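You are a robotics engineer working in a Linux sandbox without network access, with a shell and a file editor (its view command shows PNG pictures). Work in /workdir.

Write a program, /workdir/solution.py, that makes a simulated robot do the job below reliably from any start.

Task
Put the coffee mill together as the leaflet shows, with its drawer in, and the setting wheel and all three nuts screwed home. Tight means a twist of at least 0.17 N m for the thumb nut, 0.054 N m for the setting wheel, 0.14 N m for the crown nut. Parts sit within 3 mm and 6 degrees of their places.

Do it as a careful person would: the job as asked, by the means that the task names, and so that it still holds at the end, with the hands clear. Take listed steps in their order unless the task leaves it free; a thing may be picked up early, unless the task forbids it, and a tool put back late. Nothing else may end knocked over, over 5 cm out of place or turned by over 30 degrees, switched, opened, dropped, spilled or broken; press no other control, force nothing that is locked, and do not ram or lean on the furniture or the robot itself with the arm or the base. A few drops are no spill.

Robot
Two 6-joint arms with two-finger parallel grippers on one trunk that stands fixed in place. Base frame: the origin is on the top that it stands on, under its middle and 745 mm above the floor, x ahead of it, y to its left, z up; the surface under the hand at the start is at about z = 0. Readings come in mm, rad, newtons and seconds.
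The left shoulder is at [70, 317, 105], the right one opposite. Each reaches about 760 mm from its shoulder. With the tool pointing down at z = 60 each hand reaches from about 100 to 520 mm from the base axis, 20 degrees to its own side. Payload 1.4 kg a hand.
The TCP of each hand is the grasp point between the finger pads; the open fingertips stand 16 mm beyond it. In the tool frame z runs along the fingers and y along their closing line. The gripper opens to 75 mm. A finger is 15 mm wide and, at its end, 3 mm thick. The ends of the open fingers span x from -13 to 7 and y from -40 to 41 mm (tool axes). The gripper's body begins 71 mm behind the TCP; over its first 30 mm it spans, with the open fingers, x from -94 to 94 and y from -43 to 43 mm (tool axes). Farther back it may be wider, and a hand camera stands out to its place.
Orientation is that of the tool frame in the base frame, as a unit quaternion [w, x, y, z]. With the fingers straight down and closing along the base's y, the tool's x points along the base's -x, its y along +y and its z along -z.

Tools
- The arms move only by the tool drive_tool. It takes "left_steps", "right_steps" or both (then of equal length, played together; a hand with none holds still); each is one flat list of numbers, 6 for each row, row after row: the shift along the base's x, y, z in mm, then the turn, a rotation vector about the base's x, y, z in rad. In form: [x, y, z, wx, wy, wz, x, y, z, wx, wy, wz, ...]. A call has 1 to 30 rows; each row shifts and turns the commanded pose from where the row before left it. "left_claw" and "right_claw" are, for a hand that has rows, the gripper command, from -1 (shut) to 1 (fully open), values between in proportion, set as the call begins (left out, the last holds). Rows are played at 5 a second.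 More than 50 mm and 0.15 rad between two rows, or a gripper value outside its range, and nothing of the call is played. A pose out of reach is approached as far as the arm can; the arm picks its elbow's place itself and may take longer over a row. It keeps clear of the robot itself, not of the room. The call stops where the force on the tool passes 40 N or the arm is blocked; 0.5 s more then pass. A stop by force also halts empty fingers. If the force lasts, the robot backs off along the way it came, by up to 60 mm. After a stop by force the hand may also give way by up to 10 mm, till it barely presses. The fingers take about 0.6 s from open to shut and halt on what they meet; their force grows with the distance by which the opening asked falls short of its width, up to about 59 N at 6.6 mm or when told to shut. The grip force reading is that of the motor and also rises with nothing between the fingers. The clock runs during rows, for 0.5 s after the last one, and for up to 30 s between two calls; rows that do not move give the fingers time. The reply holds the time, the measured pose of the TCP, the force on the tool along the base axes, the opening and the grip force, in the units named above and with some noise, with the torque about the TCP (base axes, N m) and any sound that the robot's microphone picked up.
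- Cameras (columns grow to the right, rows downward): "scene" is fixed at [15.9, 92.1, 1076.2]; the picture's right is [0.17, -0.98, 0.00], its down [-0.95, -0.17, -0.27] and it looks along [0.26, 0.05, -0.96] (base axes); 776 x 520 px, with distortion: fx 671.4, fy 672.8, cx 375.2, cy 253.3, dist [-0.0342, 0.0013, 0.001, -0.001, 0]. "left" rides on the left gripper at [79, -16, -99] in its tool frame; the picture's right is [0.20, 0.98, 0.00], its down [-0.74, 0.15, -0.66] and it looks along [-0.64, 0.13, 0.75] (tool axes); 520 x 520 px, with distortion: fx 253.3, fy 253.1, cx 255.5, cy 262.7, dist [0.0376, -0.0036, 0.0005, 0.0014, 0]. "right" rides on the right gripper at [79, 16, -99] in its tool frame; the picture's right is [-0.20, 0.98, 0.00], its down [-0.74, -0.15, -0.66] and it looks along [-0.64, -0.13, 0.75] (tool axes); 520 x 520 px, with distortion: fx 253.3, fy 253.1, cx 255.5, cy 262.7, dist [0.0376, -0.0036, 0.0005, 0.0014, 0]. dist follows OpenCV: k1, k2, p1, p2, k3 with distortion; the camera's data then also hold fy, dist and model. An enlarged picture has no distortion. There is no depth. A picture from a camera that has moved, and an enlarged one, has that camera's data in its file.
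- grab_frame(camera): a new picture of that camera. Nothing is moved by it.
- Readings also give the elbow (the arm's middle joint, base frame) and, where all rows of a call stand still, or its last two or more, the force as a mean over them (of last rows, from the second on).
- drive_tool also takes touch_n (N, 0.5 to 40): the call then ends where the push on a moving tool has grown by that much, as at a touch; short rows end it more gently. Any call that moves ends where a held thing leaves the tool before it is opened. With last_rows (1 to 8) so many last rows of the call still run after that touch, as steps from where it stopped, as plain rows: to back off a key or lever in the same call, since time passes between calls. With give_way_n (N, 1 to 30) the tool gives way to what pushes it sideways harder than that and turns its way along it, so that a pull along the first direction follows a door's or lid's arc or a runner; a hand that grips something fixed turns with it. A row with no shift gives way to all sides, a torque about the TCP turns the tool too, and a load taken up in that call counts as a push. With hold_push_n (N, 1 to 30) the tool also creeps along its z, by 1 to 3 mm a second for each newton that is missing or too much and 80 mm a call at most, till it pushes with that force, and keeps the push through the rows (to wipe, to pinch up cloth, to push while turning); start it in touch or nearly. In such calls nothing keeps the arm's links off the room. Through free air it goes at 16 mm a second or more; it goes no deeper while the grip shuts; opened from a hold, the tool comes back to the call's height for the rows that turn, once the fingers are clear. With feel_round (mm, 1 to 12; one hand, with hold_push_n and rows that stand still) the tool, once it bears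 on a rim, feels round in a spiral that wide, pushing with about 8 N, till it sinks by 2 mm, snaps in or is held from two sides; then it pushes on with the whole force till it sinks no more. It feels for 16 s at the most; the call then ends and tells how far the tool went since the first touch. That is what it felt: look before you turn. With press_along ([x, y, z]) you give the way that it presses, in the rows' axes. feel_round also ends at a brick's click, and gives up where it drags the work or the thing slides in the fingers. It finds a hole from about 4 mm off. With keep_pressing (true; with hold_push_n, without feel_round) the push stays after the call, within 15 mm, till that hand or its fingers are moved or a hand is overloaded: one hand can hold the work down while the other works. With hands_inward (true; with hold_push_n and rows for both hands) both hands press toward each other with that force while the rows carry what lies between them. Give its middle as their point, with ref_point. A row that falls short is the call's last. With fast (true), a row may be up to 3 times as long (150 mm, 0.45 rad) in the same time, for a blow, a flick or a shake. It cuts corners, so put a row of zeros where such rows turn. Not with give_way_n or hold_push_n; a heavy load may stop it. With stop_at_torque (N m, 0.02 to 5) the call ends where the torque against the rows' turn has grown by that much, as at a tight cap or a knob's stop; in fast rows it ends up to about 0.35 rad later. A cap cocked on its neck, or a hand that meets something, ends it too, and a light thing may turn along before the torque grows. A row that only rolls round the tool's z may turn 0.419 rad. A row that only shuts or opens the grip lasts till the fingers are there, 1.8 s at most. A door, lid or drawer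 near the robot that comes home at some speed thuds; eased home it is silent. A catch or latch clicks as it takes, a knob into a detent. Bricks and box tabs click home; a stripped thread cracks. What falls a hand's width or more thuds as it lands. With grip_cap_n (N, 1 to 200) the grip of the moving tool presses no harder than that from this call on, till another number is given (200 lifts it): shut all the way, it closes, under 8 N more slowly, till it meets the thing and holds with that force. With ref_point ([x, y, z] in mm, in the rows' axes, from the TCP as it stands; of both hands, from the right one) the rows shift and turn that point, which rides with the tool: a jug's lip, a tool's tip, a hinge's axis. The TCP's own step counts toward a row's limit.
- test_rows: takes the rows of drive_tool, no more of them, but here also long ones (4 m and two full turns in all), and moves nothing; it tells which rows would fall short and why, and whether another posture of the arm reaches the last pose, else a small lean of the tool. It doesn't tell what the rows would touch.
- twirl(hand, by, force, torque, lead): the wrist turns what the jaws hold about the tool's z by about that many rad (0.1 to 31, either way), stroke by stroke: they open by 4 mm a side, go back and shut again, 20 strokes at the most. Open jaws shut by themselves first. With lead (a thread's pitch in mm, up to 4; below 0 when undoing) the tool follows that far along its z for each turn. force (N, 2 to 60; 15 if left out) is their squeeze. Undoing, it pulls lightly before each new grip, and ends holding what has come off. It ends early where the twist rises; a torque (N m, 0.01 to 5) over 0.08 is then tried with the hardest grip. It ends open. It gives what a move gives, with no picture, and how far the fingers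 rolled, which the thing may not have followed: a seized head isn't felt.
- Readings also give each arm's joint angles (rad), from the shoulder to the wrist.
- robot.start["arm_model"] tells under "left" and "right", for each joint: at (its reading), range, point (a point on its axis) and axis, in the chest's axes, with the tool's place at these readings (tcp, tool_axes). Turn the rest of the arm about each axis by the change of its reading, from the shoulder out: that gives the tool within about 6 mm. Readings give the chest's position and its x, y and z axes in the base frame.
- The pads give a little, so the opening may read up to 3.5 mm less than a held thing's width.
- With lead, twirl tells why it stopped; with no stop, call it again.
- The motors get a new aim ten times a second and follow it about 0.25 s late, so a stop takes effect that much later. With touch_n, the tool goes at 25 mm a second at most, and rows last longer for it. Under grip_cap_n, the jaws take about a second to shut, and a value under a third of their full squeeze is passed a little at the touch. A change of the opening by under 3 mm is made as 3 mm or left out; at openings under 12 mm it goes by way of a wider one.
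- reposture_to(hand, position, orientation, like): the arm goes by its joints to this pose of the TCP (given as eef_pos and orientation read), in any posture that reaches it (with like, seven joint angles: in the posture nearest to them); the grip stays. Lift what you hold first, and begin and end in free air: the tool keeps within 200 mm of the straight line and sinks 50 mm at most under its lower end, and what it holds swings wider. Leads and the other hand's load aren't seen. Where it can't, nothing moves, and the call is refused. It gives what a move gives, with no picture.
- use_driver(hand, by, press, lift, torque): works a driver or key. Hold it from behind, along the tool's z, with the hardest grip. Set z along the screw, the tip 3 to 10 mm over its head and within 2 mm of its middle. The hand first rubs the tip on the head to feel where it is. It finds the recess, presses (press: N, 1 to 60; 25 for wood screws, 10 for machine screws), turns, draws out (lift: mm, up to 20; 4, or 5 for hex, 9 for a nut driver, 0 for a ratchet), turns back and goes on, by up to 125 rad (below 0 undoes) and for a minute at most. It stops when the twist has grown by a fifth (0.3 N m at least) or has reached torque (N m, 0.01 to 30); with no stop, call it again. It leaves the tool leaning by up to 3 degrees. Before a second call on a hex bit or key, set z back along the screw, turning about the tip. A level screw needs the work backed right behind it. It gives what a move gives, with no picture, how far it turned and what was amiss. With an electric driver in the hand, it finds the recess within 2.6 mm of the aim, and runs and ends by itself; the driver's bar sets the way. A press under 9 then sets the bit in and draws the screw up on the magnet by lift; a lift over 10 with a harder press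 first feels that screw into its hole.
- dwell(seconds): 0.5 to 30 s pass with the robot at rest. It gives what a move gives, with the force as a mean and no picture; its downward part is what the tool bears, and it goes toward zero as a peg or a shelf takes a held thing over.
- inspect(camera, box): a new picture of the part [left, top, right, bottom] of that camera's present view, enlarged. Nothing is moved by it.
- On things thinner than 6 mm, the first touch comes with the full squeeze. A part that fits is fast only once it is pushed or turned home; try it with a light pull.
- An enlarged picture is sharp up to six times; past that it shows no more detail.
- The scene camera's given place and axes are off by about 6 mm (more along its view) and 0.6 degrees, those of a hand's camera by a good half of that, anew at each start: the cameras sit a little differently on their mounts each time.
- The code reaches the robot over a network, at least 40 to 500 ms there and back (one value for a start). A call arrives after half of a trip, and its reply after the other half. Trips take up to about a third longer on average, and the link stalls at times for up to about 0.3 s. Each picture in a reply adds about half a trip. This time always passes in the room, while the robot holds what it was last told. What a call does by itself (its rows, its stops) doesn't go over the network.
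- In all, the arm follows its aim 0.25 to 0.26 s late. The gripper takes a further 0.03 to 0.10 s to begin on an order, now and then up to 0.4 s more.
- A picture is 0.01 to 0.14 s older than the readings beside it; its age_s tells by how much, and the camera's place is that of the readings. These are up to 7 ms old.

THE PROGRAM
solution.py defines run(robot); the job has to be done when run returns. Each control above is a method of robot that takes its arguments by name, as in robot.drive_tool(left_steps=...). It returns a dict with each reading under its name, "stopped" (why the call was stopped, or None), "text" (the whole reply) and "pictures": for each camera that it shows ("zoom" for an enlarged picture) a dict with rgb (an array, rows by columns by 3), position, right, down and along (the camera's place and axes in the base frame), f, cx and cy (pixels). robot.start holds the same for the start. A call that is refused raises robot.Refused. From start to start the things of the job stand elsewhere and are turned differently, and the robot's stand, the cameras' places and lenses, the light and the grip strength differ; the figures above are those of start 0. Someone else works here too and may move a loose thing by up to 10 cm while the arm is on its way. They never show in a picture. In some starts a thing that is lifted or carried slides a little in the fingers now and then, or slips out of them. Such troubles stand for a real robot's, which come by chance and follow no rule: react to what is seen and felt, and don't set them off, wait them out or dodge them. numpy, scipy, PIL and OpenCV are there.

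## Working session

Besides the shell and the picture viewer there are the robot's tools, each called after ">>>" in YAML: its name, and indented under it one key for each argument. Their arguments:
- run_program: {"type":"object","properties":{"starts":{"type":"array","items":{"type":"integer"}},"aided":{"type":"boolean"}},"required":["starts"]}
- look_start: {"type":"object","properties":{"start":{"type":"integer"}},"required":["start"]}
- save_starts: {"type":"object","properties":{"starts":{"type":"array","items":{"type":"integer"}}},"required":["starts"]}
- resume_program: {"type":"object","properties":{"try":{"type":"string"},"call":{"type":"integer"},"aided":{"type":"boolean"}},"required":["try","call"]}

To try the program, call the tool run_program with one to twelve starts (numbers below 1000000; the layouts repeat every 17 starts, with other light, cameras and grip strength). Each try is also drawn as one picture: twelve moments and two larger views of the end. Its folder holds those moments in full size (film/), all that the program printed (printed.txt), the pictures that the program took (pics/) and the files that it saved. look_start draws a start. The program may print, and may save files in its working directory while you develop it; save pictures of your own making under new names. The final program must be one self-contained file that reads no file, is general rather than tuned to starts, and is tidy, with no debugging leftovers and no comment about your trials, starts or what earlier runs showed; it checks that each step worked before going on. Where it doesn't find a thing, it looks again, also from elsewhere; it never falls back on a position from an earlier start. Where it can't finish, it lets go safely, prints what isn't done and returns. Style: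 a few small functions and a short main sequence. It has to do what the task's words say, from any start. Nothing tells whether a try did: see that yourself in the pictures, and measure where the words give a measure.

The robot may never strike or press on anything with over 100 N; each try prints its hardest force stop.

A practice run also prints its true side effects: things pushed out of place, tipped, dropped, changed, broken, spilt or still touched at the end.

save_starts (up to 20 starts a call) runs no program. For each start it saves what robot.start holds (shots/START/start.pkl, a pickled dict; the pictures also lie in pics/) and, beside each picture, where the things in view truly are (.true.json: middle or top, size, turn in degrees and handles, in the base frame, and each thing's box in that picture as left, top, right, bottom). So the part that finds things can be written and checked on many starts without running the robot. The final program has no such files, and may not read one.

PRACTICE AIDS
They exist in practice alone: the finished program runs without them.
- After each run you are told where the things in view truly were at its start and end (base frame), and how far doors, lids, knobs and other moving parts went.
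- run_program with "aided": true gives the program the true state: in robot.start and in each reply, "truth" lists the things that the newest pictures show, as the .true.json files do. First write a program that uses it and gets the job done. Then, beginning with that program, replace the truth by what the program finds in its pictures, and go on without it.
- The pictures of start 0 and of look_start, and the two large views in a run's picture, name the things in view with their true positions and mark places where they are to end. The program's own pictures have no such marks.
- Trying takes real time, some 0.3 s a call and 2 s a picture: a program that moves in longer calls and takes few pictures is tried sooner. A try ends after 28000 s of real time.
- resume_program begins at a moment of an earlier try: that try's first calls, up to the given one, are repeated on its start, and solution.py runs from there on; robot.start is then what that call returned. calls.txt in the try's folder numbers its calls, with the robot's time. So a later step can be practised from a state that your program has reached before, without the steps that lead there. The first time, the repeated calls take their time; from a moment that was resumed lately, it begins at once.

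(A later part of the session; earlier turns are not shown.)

```bash
cd /workdir && cat src/e_calibration.py src/f_parts.py
```

```text
# ---------------------------------------------------------------- calibration

# How far off the given figures may be: an arm's joints, its base and its camera; the fixed camera; a landmark.
ARM_DOUBT = [0.03, 0.02, 0.02, 0.04, 0.04, 0.05] + [8, 8, 5, 0.015, 0.02, 1e-4] + [3, 3, 5, 0.006, 0.006, 0.006]
SCENE_DOUBT = [1e-4] * 12 + [6, 6, 10, 0.012, 0.012, 0.012]
LANDMARK_DOUBT = [30, 30, 0.2]


class Calibration:
    """Finds the errors of the arms and cameras from sightings of things that stand on the table."""

    def __init__(self, cameras, landmarks):
        self.cameras, self.landmarks = cameras, landmarks
        self.doubt = np.concatenate([ARM_DOUBT if camera.arm else SCENE_DOUBT for camera in cameras]
                                    + [LANDMARK_DOUBT] * len(landmarks))
        self.sightings = []

    def add(self, camera, view, landmark, found):
        """Takes in a fit; without a landmark it is one of the camera's own fingers."""
        joints = camera.arm.joints() - camera.arm.offsets if camera.arm else None
        self.sightings.append((camera, joints, inv(view.pose) @ found.pose, landmark, found.firmness))
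        for _ in range(3):
            self.improve()

    def terms(self, camera, joints, relative, landmark, firmness):
        """A sighting's miss and how it depends on the unknowns, both weighted."""
        carrier = camera.arm.forward(joints + camera.arm.offsets)[0] if camera.arm else np.eye(4)
        eye = carrier @ camera.given @ camera.mount
        seen = eye @ relative
        point, first = seen[:3, 3], 18 * self.cameras.index(camera)
        slopes = np.zeros((6, len(self.doubt)))
        slopes[:, first + 12:first + 18] = twist_at(eye[:3, :3], eye[:3, 3], point)
        spread = np.linalg.inv(firmness) + np.diag(np.repeat([0.15, 0.001], 3) ** 2)
        if landmark:
            slopes[[0, 1, 5], 18 * len(self.cameras) + 3 * self.landmarks.index(landmark) + np.arange(3)] = -1
        if landmark and camera.arm:
            swing = twist_at(np.eye(3), carrier[:3, 3], point) @ camera.arm.forward(joints + camera.arm.offsets)[1]
            slopes[:, first:first + 12] = np.c_[swing, twist_at(np.eye(3), camera.arm.base[:3, 3], point)]
            spread += swing @ swing.T * np.radians(0.1) ** 2
        weights = np.linalg.inv(np.linalg.cholesky(spread))
        return weights @ gap(seen, landmark.pose if landmark else carrier), weights @ slopes

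    def improve(self):
        misses, slopes = map(np.array, zip(*(self.terms(*sighting) for sighting in self.sightings)))
        state = np.zeros(len(self.doubt))
        for row, camera in zip(state[:18 * len(self.cameras)].reshape(-1, 18), self.cameras):
            row[12:] = gap(np.eye(4), camera.mount)
            if camera.arm:
                row[:12] = np.r_[camera.arm.offsets, gap(at(*camera.arm.foot), camera.arm.base)]
        trust = np.ones(len(misses))
        for _ in range(6):
            trusted = (slopes * trust[:, None, None]).reshape(-1, len(state))
            step = np.linalg.solve(trusted.T @ slopes.reshape(-1, len(state)) + np.diag(self.doubt ** -2),
                                   trusted.T @ misses.ravel() - state / self.doubt ** 2)
            self.misses = norm(misses - slopes @ step)
            trust = 1 / (1 + (self.misses / 4) ** 2)
        for row, camera in zip(step[:18 * len(self.cameras)].reshape(-1, 18), self.cameras):
            camera.mount = camera.mount @ nudge(np.eye(4), row[12:])
            if camera.arm:
                camera.arm.offsets, camera.arm.base = camera.arm.offsets + row[:6], nudge(camera.arm.base, row[6:12])
        for (x, y, yaw), landmark in zip(step[18 * len(self.cameras):].reshape(-1, 3), self.landmarks):
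            landmark.pose = nudge(landmark.pose, np.array([x, y, 0, 0, 0, yaw]))


# ---------------------------------------------------------------- the job

class Grip:
    """How a kind of part is taken.

    point: where the fingertips take it; width: their opening there, below 0 where they are spread inside it;
    headings: those the tool may have in the part's frame; symmetry: the turn after which the part looks the same;
    leans: those of the tool, the best first; drop: how far over its place it is let go.
    """

    def __init__(self, point, width, headings=range(0, 360, 15), symmetry=15, leans=(15, 20, 25), drop=1.0, twist=0):
        self.point, self.width, self.headings, self.symmetry = point, width, headings, symmetry
        self.leans, self.drop, self.twist = leans, drop, twist

    def hold(self, heading, lean):
        """The tool's pose in the frame of the part."""
        x, y, z = self.point
        return pointing(x, y, z + 0.06 * lean, heading, lean) @ at(-1, 0, -12)


GRIPS = {"box": Grip((0, 0, 57), -30, (90, 270), 360, (0, 10, 20)),
         "drawer": Grip((0, -22, 19), 18, (90,), 360, (25,)),
         "seat": Grip((0, 0, 4.5), 62, (0, 180), 180, (10, 20), 6),
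         "ring": Grip((0, 0, 11), 52, leans=(12, 18), drop=0.3, twist=4.5),
         "spindle": Grip((0, 0, 46), 10),
         "hopper": Grip((0, 0, 8.5), -36, drop=3, twist=4.5),
         "pillar": Grip((0, 0, 40), 14, drop=12),
         "bridge": Grip((0, 0, 3), 20, (0, 180), 180),
         "nut": Grip((0, 0, 6), 25, leans=(20, 25), drop=5.5),
         "washer": Grip((0, 0, 4), 22, drop=6),
         "wheel": Grip((0, 0, 5.5), 34, leans=(20, 25)),
         "crank": Grip((0, 0, 5), 20, (0, 180), 360),
         "crown": Grip((0, 0, 7), 22, leans=(20, 25))}


class Part:
    """A thing on the table, at `pose`, or on the mill, at `place` in the box's frame.

    home: where it belongs there; entries: the heights at which it may catch on its way; mate: what it goes onto;
    lead: the pitch of its thread.
    """

    def __init__(self, name, kind, home=None, entries=(), mate=None, lead=0, torque=0):
        self.name, self.kind, self.mesh, self.grip = name, kind, MESHES[kind], GRIPS.get(kind)
        self.home, self.entries, self.mate, self.lead, self.torque = home, entries, mate, lead, torque
        self.pose = self.place = None
        self.push = 0

    def settle(self, seen):
        """Takes note of where the part sits on the mill."""
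        x, y = (seen if self.kind in ("seat", "ring", "hopper", "bridge") else self.home)[:2, 3]
        self.place = seen if self.kind == "spindle" else at(x, y, (seen if self.lead else self.home)[2, 3], yaw_of(seen))

    def over(self, place):
        """Where the part is lined up before it goes to a place."""
        return at(0, -112, 3) @ place if self.kind == "drawer" else at(z=self.entries[0] + 5 - place[2, 3]) @ place


def parts_in_order():
    seat = Part("burr seat", "seat", at(z=62), [137.5, 122])
    ring = Part("burr ring", "ring", at(z=67), [71, 69], seat)
    spindle = Part("spindle", "spindle", at(z=69), [77], seat)
    return [Part("drawer", "drawer", at(0, -60, 10)), seat, ring, spindle,
            Part("hopper", "hopper", at(z=81), [87], ring),
            Part("first pillar", "pillar", at(-50, 0, 67), [137.5, 122]),
            Part("second pillar", "pillar", at(50, 0, 67), [137.5, 122]),
            Part("bridge", "bridge", at(z=117.7), [162, 151.5, 142.4, 137.5, 122], spindle),
            Part("first thumb nut", "nut", at(-50, 0, 123.7), [137.5], lead=1, torque=0.25),
            Part("second thumb nut", "nut", at(50, 0, 123.7), [137.5], lead=1, torque=0.25),
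            Part("thrust washer", "washer", at(z=123.7), [162, 151.5, 142.4], spindle),
            Part("setting wheel", "wheel", at(z=127.7), [162, 151.5, 142.4], spindle, 1.5, 0.12),
            Part("crank", "crank", at(z=142.4), [162, 151.5], spindle),
            Part("crown nut", "crown", at(z=151.4), [162], spindle, 1, 0.2)]
```

```bash
cd /workdir && cat src/g_work.py
```

```text
class Workshop:
    """The robot and what it knows of the things on the table."""

    def __init__(self, robot):
        self.link = Link(robot)
        self.arms = [Arm(self.link, side) for side in ("left", "right")]
        self.cameras = {arm: Camera(self.link, arm.side, arm) for arm in self.arms}
        self.scene = Camera(self.link, "scene")
        self.box, self.parts = Part("box", "box"), parts_in_order()
        self.boards = [Part("board", "board"), Part("board", "board")]
        self.dice = np.random.default_rng(1)

    def mill(self, *but):
        return sum((part.mesh.moved(part.place) for part in self.parts if part.place is not None and part not in but),
                   self.box.mesh)

    def hands(self):
        return [mesh for arm in self.arms for mesh in arm.meshes()]

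    def things(self, *but):
        """The meshes of the mill and the loose parts where they stand, but for some."""
        meshes = [part.mesh.moved(part.pose) for part in self.parts if part.pose is not None and part not in but]
        return meshes + ([] if self.box in but else [self.mill(*but).moved(self.box.pose)])

    def others(self, *but):
        return self.hands() + self.things(*but)

    def relief(self, margin, *but):
        return Relief([TRUNK, *self.things(*but), *[board.mesh.moved(board.pose) for board in self.boards]], margin)

    def other(self, arm):
        return self.arms[arm is self.arms[0]]

    def is_clear(self, arm, waypoints):
        """Whether an arm keeps clear of the other one and of the trunk."""
        body = self.other(arm).skeleton(self.other(arm).joints())
        balls = np.vstack([arm.skeleton(joints) for joints in waypoints])
        return norm(balls[:, None] - body).min() > 135 and norm(balls[:, :2]).min() > 100

    def move(self, arm, pose, part=None, way=DOWN, **options):
        """Takes a hand to a pose, with a part if it holds one. The other hand makes room."""
        load = apply(inv(self.hold), part.mesh.points) if part else np.zeros((0, 3))
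        waypoints = arm.route(pose, self.relief(21, part), load, way)
        if not self.is_clear(arm, waypoints):
            self.withdraw(self.other(arm))
        arm.travel(waypoints, **options)

    def withdraw(self, arm, bearing=30):
        """Takes a hand to its own side."""
        stand = at(*arm.foot, 0, np.sign(arm.foot[1]) * bearing) @ pointing(240, 0, 175, 0, 20)
        arm.travel(arm.route(stand, self.relief(21)), opening=FULL_OPENING)

    def calibrate(self):
        calibration = self.calibration = Calibration([*self.cameras.values(), self.scene], [self.box, *self.boards])
        for arm, camera in self.cameras.items():
            near, far = sorted(self.boards, key=lambda board: arm.distance(board.pose))
            stations = [(near, 0, 12, 185), (near, 55, 12, 160), (near, -55, 22, 160), (near, 0, 0, 130),
                        (self.box, 0, 12, 190), (self.box, 60, 20, 185), (self.box, -60, 15, 175), (self.box, 0, 45, 200),
                        (far, 0, 20, 150), (far, 40, 5, 120)]
            for number, (thing, spin, lean, height) in enumerate(stations):
                bearing = arm.bearing(thing.pose)
                ahead = height * np.tan(np.radians(min(lean, 30) + 25)) * 0.6
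                goal = at(*thing.pose[:2, 3], height, bearing + spin) @ pointing(-ahead, 0, 0, 0, lean)
                while (arm.solve(goal, margin=0.08) is None or not 150 < arm.distance(goal) < 450
                       or self.relief(20).depth(apply(goal, hand_points(62))) > -15):
                    goal[:2, 3] += 0.05 * (apply(at(*arm.foot, 0, bearing), [240, 0, 0])[:2] - goal[:2, 3])
                    goal[2, 3] += 0.05 * (165 - goal[2, 3])
                    goal = goal @ pitch(-0.3)
                self.move(arm, goal, opening=(62, 30)[number == 1])
                if number < 2:
                    view = camera.look(apply(arm.pose(), [[0, -42, 25], [0, 42, 25], [0, 0, -25]]))
                    mesh, pose = fingers(arm.opening()), arm.pose()
                    found = fit([view], [Guess(mesh, slide(view, mesh, pose, 7), [5, 5, 5, 1, 1, 1])], [PALM.moved(pose)],
                                (16, 8, 4, 3))
                    calibration.add(camera, view, None, found)
                view = camera.look(apply(thing.pose, thing.mesh.points), 35)
                others = self.others(thing)
                guess = Guess(thing.mesh, slide(view, thing.mesh, thing.pose, 50, others), [15, 15, 15, 5, 5, 5])
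                found = fit([view], [guess], others, (18, 10, 5, 3, 3))
                if found.support > 0.55:
                    calibration.add(camera, view, thing, found)
            self.withdraw(arm, 85)

    def sight(self, arm, part, reach=20):
        """Looks at a thing that stands about where it is thought to be."""
        mesh = self.mill() if part is self.box else part.mesh
        for reach, yaws in ((reach, [0]), (40, range(-40, 41, 4) if part.grip.symmetry > 15 else [0])):
            view, others = self.cameras[arm].look(apply(part.pose, mesh.points), reach + 5), self.others(part)
            guess = Guess(mesh, slide(view, mesh, part.pose, reach, others, np.eye(4), yaws), [5, 5, 1.5, 0.2, 0.2, 6])
            if fit([view], [guess], others, (12, 6, 4, 3)).support > 0.55:
                part.pose = upright(guess.pose)
                return
        raise Trouble(f"the {part.name} isn't where it was")

    def watch(self, arm, target):
        """Takes a hand to where its camera sees a point of the mill from another side than the working hand's."""
        camera, worker = self.cameras[arm], self.other(arm)
        target, relief = apply(self.box.pose, target), self.relief(40)
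        across = unit(target - self.cameras[worker].pose()[:3, 3])
        outline, now, low = hand_points(FULL_OPENING), arm.pose(), self.relief(21)

        def cost(stand):
            eye = stand @ camera.given
            ray = target - eye[:3, 3]
            heading, aside = np.degrees(np.arctan2(ray[1], ray[0])), np.degrees(np.arccos(unit(ray) @ eye[:3, 2]))
            return (80 * abs(unit(ray) @ across) + 0.1 * norm(ray) + 5 * max(aside - 28, 0)
                    + 3 * max(28 - abs(wrap(heading - yaw_of(self.box.pose), 180)), 0)
                    + 0.1 * arm.spin(stand) + min(0.3 * norm((stand - now)[:3, 3]), 12))

        def is_free(stand):
            points = apply(stand, outline)
            return (relief.depth(points) < -15 and norm(points[:, :2] - target[:2]).min() > 130
                    and arm.solve(stand) is not None and self.is_clear(arm, arm.route(stand, low)))

        stands = [now] + [at(*arm.foot, 0, bearing) @ pointing(reach, 0, 190, spin, lean) for bearing in range(-70, 71, 10)
                          for reach in range(220, 421, 50) for spin in range(-90, 91, 15) for lean in (30, 45)]
        stand = next(filter(is_free, sorted(stands, key=cost)))
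        if stand is not now:
            self.move(arm, stand, opening=FULL_OPENING)
        self.sight(arm, self.box)
        self.skew = np.eye(4)

    def holds(self, arm, part, pose, relief):
        """The ways in which an arm can take a part that lies at a pose, the best first."""
        grip = part.grip
        outline = hand_points(abs(grip.width) + 16)
        for lean in grip.leans:
            holds = [grip.hold(heading, lean) for heading in grip.headings]
            for hold in sorted(holds, key=lambda hold: arm.spin(pose @ hold)):
                if (arm.spin(pose @ hold) < 95 and relief.depth(apply(pose @ hold, outline)) < 2
                        and arm.reaches(pose @ hold, at(z=45) @ pose @ hold)):
                    yield hold

    def places(self, arm, part, hold):
        """The part's places in the box's frame that the arm reaches with a hold, the best first."""
        places = [part.home @ at(yaw=yaw) for yaw in range(0, 360, part.grip.symmetry)]
        if part.kind in ("ring", "hopper"):
            places = [part.home @ at(yaw=yaw - heading_of(hold)) for yaw in ((0, 180), (75, 105, 255, 285))[part.kind == "hopper"]
                      if abs(wrap(yaw - heading_of(hold), 90)) < 1]
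        for place in sorted(places, key=lambda place: arm.spin(self.box.pose @ place @ at(yaw=-40 * bool(part.lead)) @ hold)):
            if arm.reaches(self.box.pose @ place @ hold, self.box.pose @ at(z=10) @ part.over(place) @ hold):
                yield place

    def take(self, arm, part, hold, above=45):
        """Grips a part and lifts it; hold is the tool's pose in the part's frame."""
        width = part.grip.width
        self.move(arm, at(z=above) @ part.pose @ hold, opening=min(width + 16, FULL_OPENING) if width > 0 else 12)
        self.sight(arm, part)
        arm.aim(at(z=above - 10) @ part.pose @ hold, tolerance=2)
        self.sight(arm, part, 5)
        arm.follow(arm.backed_off(arm.path(at(z=above - 12) @ part.pose @ hold)[0])
                   + arm.path(*[at(z=z) @ part.pose @ hold for z in np.linspace(above - 12, 0, 4)[1:]]))
        if gap(part.pose @ hold, arm.pose())[2] > 1:
            arm.glide(part.pose @ hold)
        self.miss = gap(part.pose @ hold, arm.pose())
        if abs(arm.grip(0 if width > 0 else 8 - width) - abs(width) + 1) > 3:
            raise Trouble(f"the fingers missed the {part.name}")
        carried = inv(arm.pose()) @ part.pose
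        self.hold = inv(at(0, -apply(carried, part.grip.point)[1]) @ carried)
        arm.shift(z=30)
        self.check_hold(arm, part)

    def release(self, arm, part):
        width = part.grip.width
        arm.grip(min(width + 10, FULL_OPENING) if width > 0 else 22)

    def held(self, arm, part, pose=None):
        pose = arm.pose() @ inv(self.hold) if pose is None else pose
        return Guess(part.mesh, pose, [1.5, 0.7, 1.5, 1, 3, 2], arm.pose()[:3, :3])

    def check_hold(self, arm, part):
        pose, others = arm.pose() @ inv(self.hold), self.others(part)
        view = self.cameras[arm].look(apply(pose, part.mesh.points), 10)
        guess = max((fit([view], [self.held(arm, part, start)], others, (14, 7, 4, 3))
                     for start in (pose, slide(view, part.mesh, pose, 8, others))), key=lambda guess: guess.support)
        self.hold, part.pose = inv(guess.pose) @ arm.pose(), guess.pose
        return guess

    def both_look(self, arm, points, load, reach):
        """Takes a picture of some points with either hand, and lines both up on the mill, the working hand and its load."""
        watcher = self.other(arm)
        own = self.cameras[arm].look(points, least=100)
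        side = self.cameras[watcher].look(apply(inv(self.skew), points), least=110)
        side.pose = self.skew @ side.pose
        hand, mill = sum(load, arm.meshes()[0]), self.mill()
        moved = slide(side, mill, self.box.pose, reach, [hand, *self.hands()]) @ inv(self.box.pose)
        self.box.pose = moved @ self.box.pose
        stand, shifts = mill.moved(self.box.pose), np.mgrid[-6:7, -6:7, -5:6].reshape(3, -1).T * reach / 6
        score = (own.match(*own.contour(stand, [hand, *self.hands()], 9), shifts, 3)
                 + side.match(*side.contour(hand, [stand, *watcher.meshes()], 9), -shifts, 3))
        shift = at(*shifts[score.argmax()])
        self.box.pose, side.pose = shift @ self.box.pose, shift @ side.pose
        return own, side

    def fit_mill(self, arm, views, part, guess, *loose):
        """Fits a part, the mill and some loose parts of it to both hands' views. Returns the part's pose on the mill."""
        box = Guess(self.mill(part, *loose), self.box.pose, [1.5, 1.5, 1, 0.3, 0.3, 1.5])
        box.first = upright(box.pose)
        mates = [Guess(mate.mesh, self.box.pose @ mate.place, [0.5, 0.5, 1, 0.5, 0.5, 5]) for mate in loose]
        fit(views, [guess, box, *mates], self.others(part, self.box), (12, 6, 4, 3))
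        self.skew, self.box.pose = views[1].pose @ inv(self.cameras[self.other(arm)].pose()), box.pose
        for mate, found in zip(loose, mates):
            mate.settle(inv(box.pose) @ found.pose)
        return inv(box.pose) @ guess.pose

    def compare(self, arm, part, around=None):
        """Looks at the held part and the mill with both hands, closely where points of the mill are given.

        Returns the part's pose in the box's frame.
        """
        held = self.held(arm, part)
        load = part.mesh.moved(held.pose)
        points = np.vstack([load.points, apply(self.box.pose, self.mill().points if around is None else around)])
        views = self.both_look(arm, points, [load], 9 if around is None else 4)
        seen = self.fit_mill(arm, views, part, held, *([part.mate] if part.mate and around is not None else []))
        self.hold, part.pose = inv(held.pose) @ arm.pose(), held.pose
        return seen

    def centred(self, part, place, height):
        """A place, moved to a height and onto the axis of the part's mate."""
        place = at(z=height - place[2, 3]) @ place
        if part.mate and height > part.entries[-1] - 1.5:
            place[:2, 3] = apply(part.mate.place, [0, 0, height - part.mate.place[2, 3]])[:2]
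        return place

    def steer(self, arm, part, place, around, way=DOWN, tolerance=0.8):
        """Brings the held part to a place in the box's frame; it is to go on a way from there."""
        for attempt in range(4):
            seen = self.compare(arm, part, around if attempt else None)
            place = self.centred(part, place, place[2, 3])
            if part.grip.symmetry == 15:
                place = at(*place[:3, 3], yaw_of(seen))
            miss = gap(place, seen)
            if attempt and norm(np.cross(miss[:3], way)) < tolerance and abs(miss[:3] @ way) < 3.5 and norm(miss[3:]) < 0.02:
                return seen
            arm.aim(self.box.pose @ place @ self.hold, self.box.pose[:3, :3] @ way, tolerance - 0.1, inv(self.hold))
        return self.compare(arm, part, around)

    def present(self, arm, part, place):
        """Brings the held part over its place, in line with it."""
        over = part.over(place)
        goal = self.box.pose @ over @ self.hold
        outline = np.vstack([apply(goal, hand_points(arm.opening())), apply(self.box.pose @ over, part.mesh.points)])
        above = max(self.relief(10, part).depth(outline) + 12, 8)
        self.move(arm, arm.forward(arm.raised(arm.solve(goal, margin=-0.2), above))[0], part)
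        self.watch(self.other(arm), over[:3, 3])
        if above > 20:
            self.compare(arm, part)
            arm.glide(self.box.pose @ at(z=above - 8) @ over @ self.hold)
            arm.glide(self.box.pose @ at(z=6) @ over @ self.hold)
        around = apply(over, part.mesh.points * [1, 1, 0] - [0, 0, 20])
        return self.steer(arm, part, over, around), around

    def peck(self, arm, spot):
        """Lifts the held part off what it has caught on and sets it down on a spot, a few times or till it sinks in."""
        for _ in range(3):
            held = arm.pose() @ inv(self.hold)
            if held[2, 3] < spot[2, 3] - 1.2:
                break
            tool = nudge(held, 0.6 * gap(held, spot) * [1, 1, 0, 1, 1, 1]) @ self.hold
            lifted, down = arm.path(at(z=13) @ tool, tool)
            arm.follow([lifted, *arm.backed_off(lifted), down], stride=7)

    def lower(self, arm, part, place, seen, around):
        """Lowers the held part to its place, and seeks the way where it catches."""
        end, aimed, stalls = place[2, 3] + part.grip.drop, seen[2, 3], 0
        while (height := seen[2, 3]) > end + 1.5:
            if stalls > 8:
                raise Trouble(f"the {part.name} doesn't go down")
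            ledge = max((entry for entry in part.entries if entry < height + 1.2), default=-99)
            miss = gap(seen, self.centred(part, place, height)) * [1, 1, 0, 1, 1, part.grip.symmetry > 15]
            if height - aimed > 3 and (stalls or height < ledge + 1.2):
                self.peck(arm, self.box.pose @ nudge(seen, miss))
            else:
                bottom = max(end - 2, height - 20, ledge - 5 if height < ledge + 7 else ledge + 3) - stalls
                arm.glide(self.box.pose @ at(z=bottom - aimed) @ nudge(seen, 0.5 * miss) @ self.hold, stride=10)
                aimed = bottom
            seen = self.compare(arm, part, around)
            stalls = stalls + 1 if seen[2, 3] > height - 1 else 0
        return seen

    def examine(self, arm, part):
        """Looks where a part sits on the mill. Returns how far that is from its home, or None if it isn't seen."""
        points = apply(self.box.pose @ part.place, np.vstack([part.mesh.points, part.mesh.points - [0, 0, 20]]))
        views = self.both_look(arm, points, [], 6)
        guess = Guess(part.mesh, self.box.pose @ part.place, [1.5, 1.5, 2, 3, 3, 3])
        seen = self.fit_mill(arm, views, part, guess)
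        part.settle(seen)
        return gap(part.home, seen) if guess.support > 0.4 else None

    def put_on(self, arm, part, place):
        seen, around = self.present(arm, part, place)
        seen = self.lower(arm, part, place, seen, around)
        self.release(arm, part)
        part.place, part.pose = at(*place[:3, 3], yaw_of(seen)), None
        arm.follow([arm.raised(arm.joints(), lift) for lift in (20, 45)])
        return self.examine(arm, part)

    def slide_in(self, arm, drawer):
        inward = self.box.pose[:3, :3] @ [0, 1, 0]
        self.take(arm, drawer, next(self.holds(arm, drawer, drawer.pose, self.relief(6, drawer))))
        self.move(arm, self.box.pose @ drawer.over(drawer.home) @ self.hold, drawer, way=inward)
        self.watch(self.other(arm), [0, -90, 40])
        self.steer(arm, drawer, drawer.over(drawer.home), block(-66, 66, -85, 0, 0, 62).points, (0, 1, 0))
        start = arm.pose()
        for depth, sink in ((20, 0), (60, 1), (100, 2), (114, 2)):
            arm.glide(at(*inward * depth) @ at(z=-sink) @ start, stride=12)
            seen = self.compare(arm, drawer, self.box.mesh.points)
        self.release(arm, drawer)
        drawer.place, drawer.pose = seen, None
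        arm.shift(*inward * -15 + [0, 0, 40])
        return self.examine(arm, drawer)

    def sweep(self, arm, part):
        """The tool's poses, clockwise and 7.5 degrees apart, in which an arm can hold a part that is on the mill."""
        axis = self.box.pose @ part.place
        holds = [at(*axis[:3, 3], arm.bearing(axis)) @ part.grip.hold(spin, 20) for spin in np.arange(75, -76, -7.5)]
        return [hold for hold in holds if arm.reaches(hold)]

    def wind(self, arm, part, end):
        """Turns the gripped part clockwise till the tool is at a pose, and goes back open. Returns if it got tight."""
        start, joints = arm.pose(), arm.joints()
        centre = (self.box.pose @ part.place)[:3, 3]
        centre += start[:3, 1] * ((start[:3, 3] - centre) @ start[:3, 1])
        angles = np.arange(7.5, (heading_of(start) - heading_of(end)) % 360 + 4, 7.5)
        waypoints = arm.path(*[at(*centre, -angle) @ at(*-centre) @ at(z=-part.push) @ start for angle in [0, *angles]])
        stopped = arm.follow(waypoints, stop_at_torque=part.torque)
        part.place = at(z=part.lead * wrap(heading_of(arm.pose()) - heading_of(start)) / 360) @ part.place
        if stopped:
            arm.grip(part.grip.width + 16)
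        else:
            back = arm.path(*[at(*centre, -angle) @ at(*-centre) @ start for angle in angles[::-3]])
            if part.push:
                self.miss = np.r_[arm.reading('force'), arm.reading('wrist_torque')]
                arm.follow(back[:1], start=waypoints[-1])
                waypoints = back[:1]
            arm.follow([*back, joints], start=waypoints[-1], fast=True, opening=part.grip.width + 16)
        return bool(stopped) and "torque" in stopped

    def stroke(self, arm, part):
        """Takes a new grip on a threaded part and turns it. Returns if it got tight."""
        self.sight(arm, self.box, 6)
        holds = self.sweep(arm, part)
        miss = gap(arm.pose(), holds[0])
        if norm(miss[3:]) > 0.1:
            arm.follow(arm.path(*[hold for hold in holds[::-1] if wrap(heading_of(hold) - heading_of(arm.pose())) > 0]))
            self.sight(arm, self.box, 6)
            holds = self.sweep(arm, part)
        for _ in range(2):
            if norm(gap(arm.pose(), holds[0])[:3]) > 2:
                arm.glide(holds[0])
        self.miss = gap(holds[0], arm.pose())
        if abs(arm.grip(0) - part.grip.width + 1.5) > 3:
            raise Trouble(f"the fingers missed the {part.name}")
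        return self.wind(arm, part, holds[-1])

    def plan(self, arm, part, pose, relief):
        """A hold and a place with which an arm can take a part from a pose to the mill, or None."""
        return next(((hold, place) for hold in self.holds(arm, part, pose, relief)
                     for place in self.places(arm, part, hold)), None)

    def pass_on(self, part, giver, taker):
        """Puts a part on a free spot of the table that both arms reach."""
        relief, wide = self.relief(6, part), self.relief(24, part)
        spots = [at(x, y, 0, yaw) for x in range(120, 400, 15) for y in range(-150, 151, 15) for yaw in range(0, 360, 30)]
        for hold in self.holds(giver, part, part.pose, relief):
            for spot in sorted(spots, key=lambda spot: max(arm.distance(spot) for arm in self.arms) + giver.spin(spot @ hold)):
                if (not wide.under(apply(spot, part.mesh.points)).any() and giver.reaches(spot @ hold)
                        and relief.depth(apply(spot @ hold, hand_points(abs(part.grip.width) + 16))) < 2
                        and self.plan(taker, part, spot, relief)):
                    self.take(giver, part, hold)
                    self.move(giver, at(z=12) @ spot @ self.hold, part)
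                    self.check_hold(giver, part)
                    giver.glide(spot @ self.hold, stride=6)
                    part.pose = spot
                    self.release(giver, part)
                    giver.shift(z=50)
                    return
        raise Trouble(f"there is no room to pass on the {part.name}")

    def fetch(self, part):
        """Takes up a part. Returns the arm that holds it and the place that it is to go to."""
        near, far = sorted(self.arms, key=lambda arm: arm.distance(self.box.pose))
        for arm in (near, far) if not part.lead else (near,):
            if plan := self.plan(arm, part, part.pose, self.relief(6, part)):
                break
        else:
            self.pass_on(part, far, near)
            arm, plan = near, self.plan(near, part, part.pose, self.relief(6, part))
        self.take(arm, part, plan[0])
        return arm, plan[1]

    def box_holds(self, stand, relief):
        """The arms and holds with which the box can be slid to a stand."""
        poses = [nudge(self.box.pose, gap(self.box.pose, stand) * share) for share in np.linspace(1, 0, 7)]
        foot = np.mgrid[-72:73:12, -87:70:12, 0:1].reshape(3, -1).T
        if any(relief.under(apply(pose, foot)).any() for pose in poses[:-2]):
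            return
        for lean in self.box.grip.leans:
            for arm in sorted(self.arms, key=lambda arm: arm.distance(stand)):
                for heading in self.box.grip.headings:
                    hold = self.box.grip.hold(heading, lean)
                    if arm.reaches(*[pose @ hold for pose in poses[::2]]):
                        yield arm, hold

    def move_box(self, cost, suits):
        """Slides the box, with the fingers spread in its hole, to the cheapest stand that suits."""
        stands = [at(x, y, 0, yaw) for x in range(170, 340, 15) for y in range(-180, 181, 15) for yaw in range(0, 360, 10)]
        relief = self.relief(12, self.box)
        stand, arm, hold = next((stand, *way) for stand in sorted(stands, key=cost) if suits(stand)
                                for way in self.box_holds(stand, relief))
        self.withdraw(self.other(arm))
        self.move(arm, arm.forward(arm.raised(arm.solve(self.box.pose @ hold), 95))[0], opening=10)
        self.sight(arm, self.box)
        joints = arm.path(self.box.pose @ hold)[0]
        arm.follow(arm.backed_off(arm.raised(joints, 80)) + [arm.raised(joints, 50), arm.raised(joints, 25), joints], stride=25)
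        arm.grip(36)
        step = gap(self.box.pose, stand) * [1, 1, 0, 0, 0, 1]
        hold = inv(self.box.pose) @ arm.pose()
        arm.follow(arm.path(*[nudge(self.box.pose, step * k / 8) @ hold for k in range(1, 9)]), stride=20)
        self.box.pose = arm.pose() @ inv(hold)
        self.box.pose = at(*self.box.pose[:2, 3], 0, yaw_of(self.box.pose))
        arm.grip(10)
        arm.follow([arm.raised(arm.joints(), lift) for lift in (30, 60, 100)])
        self.sight(arm, self.box)

    def make_way(self, arm, drawer):
        """Stands the box where an arm can slide the drawer in."""
        hold, relief = drawer.grip.hold(90, 25), self.relief(15, self.box, drawer)
        ends = [drawer.over(drawer.home) @ hold, drawer.home @ hold]
        outline = np.vstack([apply(ends[0], hand_points(35)), apply(drawer.over(drawer.home), drawer.mesh.points)])

        def cost(stand):
            step = gap(self.box.pose, stand)
            return (norm(step[:2]) + 60 * abs(step[5])
                    + sum(3 * max(arm.spin(stand @ end) - 55, 0) + 2 * max(abs(arm.distance(stand @ end) - 310) - 90, 0)
                          for end in ends))

        self.move_box(cost, lambda stand: relief.depth(apply(stand, outline)) < -2 and arm.reaches(*[stand @ end for end in ends]))

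    def draw_near(self):
        """Stands the box where an arm can work over it with upright fingers."""
        def cost(stand):
            near, far = sorted(self.arms, key=lambda arm: arm.distance(stand))
            slant = abs(wrap(yaw_of(stand) - near.bearing(stand), 180))
            return (5 * max(abs(near.distance(stand) - 225) - 10, 0) + 0.5 * far.distance(stand) + abs(slant - 50)
                    + 0.1 * norm(gap(self.box.pose, stand) * [1, 1, 0, 0, 0, 150]))

        self.move_box(cost, lambda stand: norm(stand[:2, 3]) > 235)
```

```bash
cd /workdir && cat dev/harness.py dev/lib.py dev/spy.py dev/calls.py dev/forces.py; echo ------; cat runs/022_start9/solution.py; echo ------; cat runs/034_start9/solution.py; echo -----; cat solution.py
```

```text
from lib import *
import lib
from spy import Spy
S={}
def say(*a): S['spy'].say(*a)
def note(*a):
    with open('fits.txt','a') as f: print(f"[{S['spy'].n}]",*a,file=f)
_fit=lib.fit
def logged_fit(views,guesses,others=(),*a,**k):
    v0=[v.pose for v in views]
    r=_fit(views,guesses,others,*a,**k)
    who=sys._getframe(1).f_code.co_name; who=sys._getframe(2).f_code.co_name if who[0]=='<' else who
    if True:
        t=''
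        for g in guesses:
            kind=[n for n,m in MESHES.items() if m is g.mesh]
            t+=f" {kind[0] if kind else '-'} {g.support:.2f}/{g.seen} "+(show(g.pose) if len(guesses)==1 else '')+str(g6(gap(g.first,g.pose)).round(1))
        (note if who in S.get('quiet',()) else say)('  fit',who,[v.n for v in views],t,*([g6(gap(p,v.pose))[3:].round(1) for p,v in zip(v0,views)] if len(views)>1 else []))
        for v in views:
            v.overlay=draw(v,[g.mesh.moved(g.pose) for g in guesses],others,getattr(v,'overlay',None),col=(0,255,255) if r.support>.5 else (0,0,255),spacing=8)
            cv2.imwrite(f'my/{v.n:04d}_fit.jpg',v.overlay)
    return r
lib.fit=logged_fit; fit=logged_fit
_look=Camera.look
def look(self,*a,**k):
    v=_look(self,*a,**k); v.n=S['spy'].n; pickle.dump(v.pose,open(f'my/{v.n:04d}.pose','wb')); return v
Camera.look=look
NAMES={'box':'mill box','drawer':'grounds drawer','seat':'burr seat','ring':'burr ring','spindle':'burr spindle','hopper':'bean hopper','pillar':'brass pillar','bridge':'bearing bridge','nut':'thumb nut','washer':'thrust washer','wheel':'setting wheel','crank':'mill crank','crown':'crown nut'}
def true_pose(t,kind):
    p=MESHES[kind].points; c=(p.min(0)+p.max(0))/2
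    if kind=='spindle': c[2]-=5
    return at(*t['centre'],t['yaw'])@at(*-c)
def from_truth(w,T):
    used=[]
    for p in [w.box]+w.parts:
        for t in T:
            if t['name']==NAMES[p.kind] and not any(t is u for u in used): used.append(t); p.pose=true_pose(t,p.kind); break
    w.box.pose[2,3]=0
    P={p.kind:p.pose for p in w.parts}
    w.boards[0].pose=P['ring']@at(-4,-75,0); w.boards[1].pose=P['wheel']@at(-30,35,0)
    for b in w.boards: b.pose[2,3]=0
def truth_of(kind):
    return [(t['centre'],t['yaw'],t.get('tilt'),t['foot_top_z']) for t in S['spy'].truth if t['name']==NAMES[kind]]
def start(robot):
    S['spy']=Spy(robot); return S['spy']
def save(w,tag):
    r,w.link.robot=w.link.robot,None
    pickle.dump((w,S['spy'].n+S.get('base',0)),open(f'state_{tag}.pkl','wb')); w.link.robot=r; say('saved',tag,'call',S['spy'].n+S.get('base',0))
def restore(robot,run,tag):
    spy=start(robot); w,S['base']=pickle.load(open(glob.glob(f'/workdir/runs/{run}*')[0]+f'/state_{tag}.pkl','rb')); w.link.robot=spy
    if 'left_eef_pos' in robot.start: w.link.readings=robot.start
    else: spy.last=w.link.readings
    for p,q in zip(w.parts+[w.box]+w.boards,parts_in_order()+[Part('box','box')]+[Part('board','board')]*2): p.__dict__.update({k:v for k,v in q.__dict__.items() if k not in('pose','place','mate')})
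    return w

_cmp=Workshop.compare
def cmp(self,*a,**k):
    r=_cmp(self,*a,**k); m=a[1].mate; say('    seen',f"({r[0,3]:.2f},{r[1,3]:.2f},{r[2,3]:.1f}) yaw {yaw_of(r):.1f} tilt {tilt_of(r):.1f}",*([m.place[:3,3]] if m else [])); return r
Workshop.compare=cmp

def rel_truth(kind):
    T=S['spy'].truth; b=[t for t in T if t['name']=='mill box']
    if not b: return None
    B=true_pose(b[0],'box'); B[2,3]=0
    return [(apply(inv(B),true_pose(t,kind)[:3,3]).round(1).tolist(),wrap(t['yaw']-b[0]['yaw']),t.get('tilt'),t['foot_top_z']) for t in T if t['name']==NAMES[kind]]
def begin(robot):
    spy=start(robot); w=Workshop(spy)
    from_truth(w,spy.truth) if len(spy.truth)>=16 else None
    for a in w.arms:
        side=np.sign(a.foot[1]); a.travel(a.route(pointing(*(a.foot + [20, side * 250]), 170, side * 85, 20),Relief([TRUNK,block(200,500,-600,700,0,120)],20)),opening=75)
    spy.grab_frame(camera='scene'); from_truth(w,spy.truth); old=[b.pose.copy() for b in w.boards]
    w.calibrate()
    for p in w.parts:
        i=p.kind not in ('drawer','seat','ring','spindle','pillar'); p.pose=w.boards[i].pose@inv(old[i])@p.pose
    for a,c in w.cameras.items(): say(a.side,np.degrees(a.offsets),g6(gap(at(*a.foot),a.base)),g6(gap(np.eye(4),c.mount)))
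    say(w.calibration.misses,[show(l.pose) for l in w.calibration.landmarks])
    return w
import glob as _g
for _f in sorted(_g.glob('/workdir/src/*.py')): exec(compile(open(_f).read(),_f,'exec'))
import pickle,json,glob,sys,os
np.set_printoptions(precision=2,suppress=True,linewidth=200)
def load(run,n):
    d=glob.glob(f'/workdir/runs/{run}*')[0]
    p=pickle.load(open(f'{d}/my/{n:04d}.pkl','rb')); p['rgb']=cv2.imread(f'{d}/my/{n:04d}.jpg')[...,::-1].copy()
    v=View(p,Camera.pose_of(p)); v.p=p; v.name=f'{run[:3]}/{n}'; return v
def draw(v,meshes,others=(),im=None,col=(0,255,255),spacing=5):
    im=v.rgb[...,::-1].copy() if im is None else im
    for m in meshes:
        P,_=v.contour(m,[o for o in list(meshes)+list(others) if o is not m],spacing)
        for u in v.pixels(P): cv2.circle(im,tuple(int(x) for x in np.rint(u*16)),10,col,-1,cv2.LINE_AA,4)
    return im
def mont(name,g,cols=3):
    H=max(i.shape[0] for i in g); W=max(i.shape[1] for i in g)
    g=[np.pad(i,((0,H-i.shape[0]),(0,W-i.shape[1]),(0,0))) for i in g]
    while len(g)%cols: g.append(np.zeros_like(g[0]))
    cv2.imwrite(f'/workdir/v/{name}.png',np.vstack([np.hstack(g[i:i+cols]) for i in range(0,len(g),cols)]))
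def show(T): return f"({T[0,3]:.1f},{T[1,3]:.1f},{T[2,3]:.1f} yaw {yaw_of(T):.1f} tilt {tilt_of(T):.1f})"
def g6(e): return np.r_[e[:3],np.degrees(e[3:])].round(2)
import json,time,os,pickle,cv2,numpy as np
class Spy:
    def __init__(s,robot):
        s._r=robot; s.start=robot.start; s.n=0; s.f=open('log.jsonl','w'); s.last=robot.start; s.truth=robot.start.get('truth'); s.Refused=robot.Refused; s.log=open('out.txt','w')
        os.makedirs('my',exist_ok=True)
    def say(s,*a):
        print(f"[{s.n} t={s.last['time']:.0f}]",*a,file=s.log); s.log.flush()
    def __getattr__(s,name):
        def call(**k):
            t=time.time(); r=getattr(s._r,name)(**k); s.n+=1
            if 'left_eef_pos' in r: s.last=r
            if r.get('truth'): s.truth=r['truth']
            s.f.write(json.dumps(dict(n=s.n,name=name,args=k,wall=time.time()-t,r={a:b for a,b in r.items() if a not in('pictures',)}),default=lambda o:np.asarray(o).tolist())+'\n'); s.f.flush()
            extra=[l for l in r.get('text','').split('\n') if not l.startswith(('time:','left_','right_','chest','left joints allow','right joints allow')) and 'of its own' not in l and name not in ('grab_frame','inspect')]
            if extra or r.get('stopped'): s.say('   >>',name,r.get('stopped'),'|'.join(extra))
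            for c,p in r.get('pictures',{}).items():
                cv2.imwrite(f'my/{s.n:04d}.jpg',p['rgb'][...,::-1],[1,95])
                pickle.dump(dict({a:b for a,b in p.items() if a!='rgb'},camera=k.get('camera'),truth=r.get('truth'),read={a:b for a,b in s.last.items() if a not in('pictures','text','truth')}),open(f'my/{s.n:04d}.pkl','wb'))
            return r
        return call
import sys,json,glob,numpy as np
run,a,b=sys.argv[1],int(sys.argv[2]),int(sys.argv[3])
for l in open(glob.glob(f'/workdir/runs/{run}*')[0]+'/log.jsonl'):
    l=json.loads(l)
    if a<=l['n']<=b and 'time' in l['r']:
        r=l['r']; k=l['args']; hs=[h for h in ('left','right') if h+'_steps' in k or k.get('hand')==h] or ['left']
        for h in hs:
            rows=np.array(k.get(h+'_steps',[0]*6)).reshape(-1,6); s=rows.sum(0)
            print(l['n'],f"t{r['time']:.0f}",h[0],len(rows),s[:3].round(1),np.degrees(s[3:]).round(0),{x:round(y,2) for x,y in k.items() if 'steps' not in x and not isinstance(y,(list,str))} or '','p',r[h+'_eef_pos'],'F',r[h+'_force'],'T',r[h+'_wrist_torque'],'w',r[h+'_grip_width'],r[h+'_grip_force'],(r['stopped'] or '')[:40])
import json,sys,glob
a,b=int(sys.argv[2]),int(sys.argv[3]); side=sys.argv[4] if len(sys.argv)>4 else 'left'
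for l in open(glob.glob(f'/workdir/runs/{sys.argv[1]}*')[0]+'/log.jsonl'):
    d=json.loads(l); r=d['r']
    if a<=d['n']<=b and f'{side}_eef_pos' in r and d['name']!='inspect': print(d['n'],d['name'][:5],r[f'{side}_eef_pos'],r[f'{side}_force'],r[f'{side}_wrist_torque'],r[f'{side}_grip_width'])
------
import sys; sys.path.insert(0,'/workdir/dev')
from harness import *
def run(robot):
    S['quiet']=('fit_mill','sight','check_hold','calibrate')
    w=begin(robot); L,R=w.arms; save(w,'cal')
    w.make_way(L,w.parts[0]); say(show(w.box.pose),truth_of('box'))
    say('drawer',g6(w.slide_in(L,w.parts[0])),rel_truth('drawer')); save(w,'drawer')
    w.draw_near(); say(show(w.box.pose),truth_of('box')); save(w,'near')
    for p in w.parts[1:8]:
        say('==',p.name)
        arm,place=w.fetch(p); say(arm.side,'miss',g6(w.miss),arm.opening(),round(heading_of(w.hold)),round(180-tilt_of(w.hold)))
        r=w.put_on(arm,p,place); say('put',r if r is None else g6(r),rel_truth(p.kind),show(w.box.pose),truth_of('box'))
        save(w,p.name.replace(' ','_'))
    p=w.parts[8]; arm,place=w.fetch(p); save(w,'nutheld')
------
import sys; sys.path.insert(0,'/workdir/dev')
from harness import *
def run(robot):
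    w=restore(robot,'033_start9','nut2'); L,R=w.arms; arm=L
    S['quiet']=('fit_mill','sight','check_hold','calibrate')
    def state(*tag): say(*tag,rel_truth(p.kind),rel_truth('spindle'),arm.reading('force'),arm.reading('wrist_torque'),truth_of('box')[0][:2])
    p=w.parts[10]; arm,place=w.fetch(p); say(arm.side,'miss',g6(w.miss),arm.opening())
    r=w.put_on(arm,p,place); state('put',r if r is None else g6(r)); save(w,'washer')
    p=w.parts[11]; arm,place=w.fetch(p); say(arm.side,'miss',g6(w.miss),arm.opening())
    p.grip.drop=11
    seen,around=w.present(arm,p,place); seen=w.lower(arm,p,place,seen,around); state('down')
    for k in range(2):
        arm.shift(z=-4); seen=w.compare(arm,p,around); state('more')
    save(w,'wheelon')
    p.place,p.pose=at(*place[:2,3],seen[2,3]),None
    tight=w.wind(arm,p,w.sweep(arm,p)[-1]); n=0
    for k in range(4):
        tight=w.stroke(arm,p); n+=tight; state(k,tight,round(p.place[2,3],1))
    save(w,'wheel4')
-----
import sys; sys.path.insert(0,'/workdir/dev')
from harness import *
def run(robot):
    w=restore(robot,'034_start9','wheel4'); L,R=w.arms; arm=L
    S['quiet']=('fit_mill','sight','check_hold','calibrate')
    p=w.parts[11]; p.place=at(z=131); p.torque=0.2
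    def yaws():
        S['spy'].inspect(camera='right',box=[100,100,420,420]); a,b=rel_truth('wheel')[0],rel_truth('spindle')[0]; return a[1],b[1],a[3],b[3]
    y0=yaws(); n=0
    for k in range(14):
        p.push=10
        tight=w.stroke(arm,p); n+=tight; y=yaws()
        say(k,tight,'wheel',wrap(y[0]-y0[0]+90)-90,'spindle',wrap(y[1]-y0[1]+90)-90,y[2:],w.miss,truth_of('box')[0][:2]); y0=y
        p.place=at(z=y[2][0]); save(w,f'w{k}') if k%2 else None
        if n>=3: break
```

```bash
cd /workdir && ls; ls v | head -100; ls runs; cat runs/035_start9/out.txt | cut -c1-220
```

```text
dev
k1.py
lay.py
mont.py
pics
runs
shots
solution.py
src
start0
tab.py
v
a.png
b.png
c.png
m0.png
m12.png
m6.png
002_start9
003_start0
004_start0
005_start0
005_start2
005_start5
006_start2
006_start9
007_start9
008_start10
009_start9
010_start9
011_start13
011_start2
011_start5
012_start9
013_start9
014_start9
015_start9
016_start9
017_start9
018_start9
019_start9
020_start9
021_start9
022_start13
022_start9
023_start9
024_start9
025_start9
026_start9
027_start9
028_start9
029_start9
030_start9
031_start9
032_start9
033_start9
034_start9
035_start9
[7 t=1408] 0 False wheel -151.0 spindle -1.0 ([131.0, 141.0], [59.0, 162.0]) [-1.1  -0.8   7.6   0.23 -0.01  0.06] ([202.0, 138.0, 69.0], -105.0)
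[13 t=1420] 1 False wheel -149.0 spindle -1.0 ([130.0, 140.0], [59.0, 162.0]) [-3.4  -0.3   6.5   0.13 -0.03  0.04] ([202.0, 138.0, 69.0], -105.0)
[13 t=1420] saved w1 call 798
[19 t=1432] 2 False wheel -150.0 spindle -1.0 ([129.0, 139.0], [59.0, 162.0]) [-2.9   0.5   6.1   0.1  -0.02  0.03] ([202.0, 138.0, 69.0], -105.0)
[25 t=1444] 3 False wheel -150.0 spindle -2.0 ([129.0, 139.0], [59.0, 162.0]) [-2.5   1.1   5.9   0.13  0.03  0.02] ([202.0, 138.0, 69.0], -105.0)
[25 t=1444] saved w3 call 810
[31 t=1457] 4 False wheel -149.0 spindle -30.0 ([128.0, 138.0], [59.0, 162.0]) [-2.1   1.5   4.9   0.14  0.07  0.01] ([202.0, 138.0, 69.0], -105.0)
[37 t=1470] 5 False wheel -150.0 spindle -144.0 ([128.0, 138.0], [59.0, 162.0]) [-2.4  -1.    6.9   0.21  0.1   0.05] ([202.0, 138.0, 69.0], -105.0)
[37 t=1470] saved w5 call 822
[43 t=1484] 6 False wheel -149.0 spindle -149.0 ([128.0, 138.0], [59.0, 162.0]) [-3.    0.9   6.8   0.15  0.02  0.05] ([202.0, 138.0, 69.0], -105.0)
[49 t=1498] 7 False wheel -150.0 spindle -150.0 ([128.0, 138.0], [59.0, 162.0]) [-2.4   0.    7.1   0.13  0.    0.06] ([203.0, 138.0, 69.0], -105.0)
[49 t=1498] saved w7 call 834
[57 t=1514] 8 False wheel -149.0 spindle -141.0 ([128.0, 138.0], [59.0, 162.0]) [-2.4   0.6   9.8   0.2   0.08  0.1 ] ([203.0, 138.0, 69.0], -105.0)
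[64 t=1530] 9 False wheel -149.0 spindle -150.0 ([128.0, 138.0], [59.0, 162.0]) [-2.3  -0.6   8.5   0.25 -0.05  0.05] ([203.0, 138.0, 69.0], -105.0)
[64 t=1530] saved w9 call 849
[70 t=1544] 10 False wheel -150.0 spindle -150.0 ([128.0, 138.0], [59.0, 162.0]) [-2.8   0.2   7.1   0.16  0.03  0.05] ([203.0, 138.0, 69.0], -105.0)
[76 t=1558] 11 False wheel -150.0 spindle -149.0 ([128.0, 138.0], [59.0, 162.0]) [-0.9  -0.2   8.3   0.15  0.03  0.07] ([203.0, 138.0, 69.0], -105.0)
[76 t=1558] saved w11 call 861
[82 t=1572] 12 False wheel -149.0 spindle -150.0 ([128.0, 138.0], [59.0, 162.0]) [-1.1  -1.3   6.8   0.19 -0.01  0.1 ] ([203.0, 138.0, 69.0], -105.0)
[88 t=1586] 13 False wheel -150.0 spindle -150.0 ([128.0, 138.0], [59.0, 162.0]) [-1.4   1.    6.2   0.16  0.08  0.05] ([203.0, 138.0, 69.0], -105.0)
[88 t=1586] saved w13 call 873
```

```bash
cd /workdir && ls start0 start0/pics shots/0 shots/0/pics pics | head -60; cat start0/pics/000_scene.json | head -c 1500; echo; cat shots/9/pics/*scene.true.json | head -c 6000; cat mont.py
```

```text
pics:

shots/0:
pics
start.pkl

shots/0/pics:
000_left.json
000_left.png
000_left.true.json
000_right.json
000_right.png
000_right.true.json
000_scene.json
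000_scene.png
000_scene.true.json

start0:
pics

start0/pics:
000_left.json
000_left.png
000_right.json
000_right.png
000_scene.json
000_scene.png
{"position": [15.9, 92.1, 1076.2], "right": [0.1745, -0.9847, 0.0], "down": [-0.9489, -0.1682, -0.2669], "along": [0.2628, 0.0466, -0.9637], "f": 671.4, "cx": 375.2, "cy": 253.3, "fy": 672.8, "dist": [-0.0342, 0.0013, 0.001, -0.001, 0], "model": "radial", "age_s": 0.064}
{"time_s": 0.0, "things": [{"name": "mill box", "centre": [298.0, 214.0, 69.0], "size": [144.0, 153.0, 138.0], "yaw": -80.0, "tilt": 0, "foot_top_z": [0.0, 138.0], "box": [304, 258, 429, 386]}, {"name": "grounds drawer", "centre": [275.0, 508.0, 29.0], "size": [92.0, 127.0, 41.0], "yaw": -87.0, "tilt": 0, "foot_top_z": [8.0, 49.0], "box": [182, 403, 271, 469]}, {"name": "burr seat", "centre": [288.0, 375.0, 21.0], "size": [122.0, 62.0, 9.0], "yaw": 3.0, "tilt": 0, "foot_top_z": [16.0, 25.0], "box": [255, 350, 332, 431]}, {"name": "burr ring", "centre": [417.0, 449.0, 18.0], "size": [52.0, 52.0, 20.0], "yaw": -87.0, "tilt": 0, "foot_top_z": [8.0, 28.0], "box": [190, 340, 225, 374]}, {"name": "burr spindle", "centre": [426.0, 374.0, 64.0], "size": [30.0, 30.0, 103.0], "yaw": -87.0, "tilt": 0, "foot_top_z": [12.0, 115.0], "box": [228, 306, 252, 334]}, {"name": "bean hopper", "centre": [424.0, -169.0, 24.0], "size": [83.0, 83.0, 32.0], "yaw": -89.0, "tilt": 0, "foot_top_z": [8.0, 40.0], "box": [462, 112, 509, 155]}, {"name": "brass pillar", "centre": [417.0, 551.0, 33.0], "size": [14.0, 14.0, 50.0], "yaw": -87.0, "tilt": 0, "foot_top_z": [8.0, 59.0], "box": [143, 390, 161, 404]}, {"name": "brass pillar", "centre": [419.0, 506.0, 33.0], "size": [14.0, 14.0, 50.0], "yaw": -87.0, "tilt": 0, "foot_top_z": [8.0, 59.0], "box": [166, 370, 185, 384]}, {"name": "bearing bridge",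 "centre": [392.0, -79.0, 19.0], "size": [122.0, 20.0, 6.0], "yaw": 1.0, "tilt": 0, "foot_top_z": [16.0, 22.0], "box": [433, 153, 486, 205]}, {"name": "thrust washer", "centre": [257.0, -81.0, 18.0], "size": [22.0, 22.0, 4.0], "yaw": -89.0, "tilt": 0, "foot_top_z": [16.0, 20.0], "box": [506, 225, 519, 238]}, {"name": "mill crank", "centre": [330.0, -17.0, 34.0], "size": [136.0, 24.0, 36.0], "yaw": 1.0, "tilt": 0, "foot_top_z": [16.0, 52.0], "box": [429, 188, 488, 253]}, {"name": "thumb nut", "centre": [243.0, -142.0, 14.0], "size": [25.0, 25.0, 12.0], "yaw": -89.0, "tilt": 0, "foot_top_z": [8.0, 20.0], "box": [535, 210, 550, 225]}, {"name": "thumb nut", "centre": [244.0, -197.0, 14.0], "size": [25.0, 25.0, 12.0], "yaw": -89.0, "tilt": 0, "foot_top_z": [8.0, 20.0], "box": [556, 191, 572, 206]}, {"name": "setting wheel", "centre": [308.0, -136.0, 13.0], "size": [34.0, 34.0, 10.0], "yaw": -89.0, "tilt": 0, "foot_top_z": [8.0, 18.0], "box": [504, 184, 524, 204]}, {"name": "crown nut", "centre": [309.0, -196.0, 17.0], "size": [22.0, 22.0, 17.0], "yaw": -89.0, "tilt": 0, "foot_top_z": [8.0, 25.0], "box": [531, 167, 544, 180]}, {"name": "crank board", "centre": [343.0, -105.0, 8.0], "size": [240.0, 270.0, 16.0], "yaw": -89.0, "tilt": 0, "foot_top_z": [0.0, 16.0], "box": [388, 106, 588, 289]}]}import sys,cv2,numpy as np,glob
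# usage: mont.py out cols size run n1 n2 ... (or files)
out,cols,size=sys.argv[1],int(sys.argv[2]),int(sys.argv[3]); run=sys.argv[4]
fs=[]
for a in sys.argv[5:]:
    if a.replace('-','').isdigit():
        lo,hi=(a.split('-')+[a])[:2] if '-' in a else (a,a)
        for n in range(int(lo),int(hi)+1): fs+=sorted(glob.glob(glob.glob(f'runs/{run}*')[0]+f'/my/{n:04d}*.jpg'))
    else: fs+=sorted(glob.glob(a)) or sorted(glob.glob(glob.glob(f'runs/{run}*')[0]+'/'+a))
g=[]
for f in fs:
    im=cv2.imread(f); s=size/max(im.shape[:2]); im=cv2.resize(im,None,fx=s,fy=s,interpolation=cv2.INTER_AREA if s<1 else cv2.INTER_CUBIC)
    cv2.putText(im,f.split('/')[-1][:-4],(3,14),0,.5,(0,255,255),1); g.append(im)
H=max(i.shape[0] for i in g); W=max(i.shape[1] for i in g)
g=[np.pad(i,((0,H-i.shape[0]),(0,W-i.shape[1]),(0,0))) for i in g]
while len(g)%cols: g.append(np.zeros_like(g[0]))
cv2.imwrite(f'v/{out}.png',np.vstack([np.hstack(g[i:i+cols]) for i in range(0,len(g),cols)]))
```

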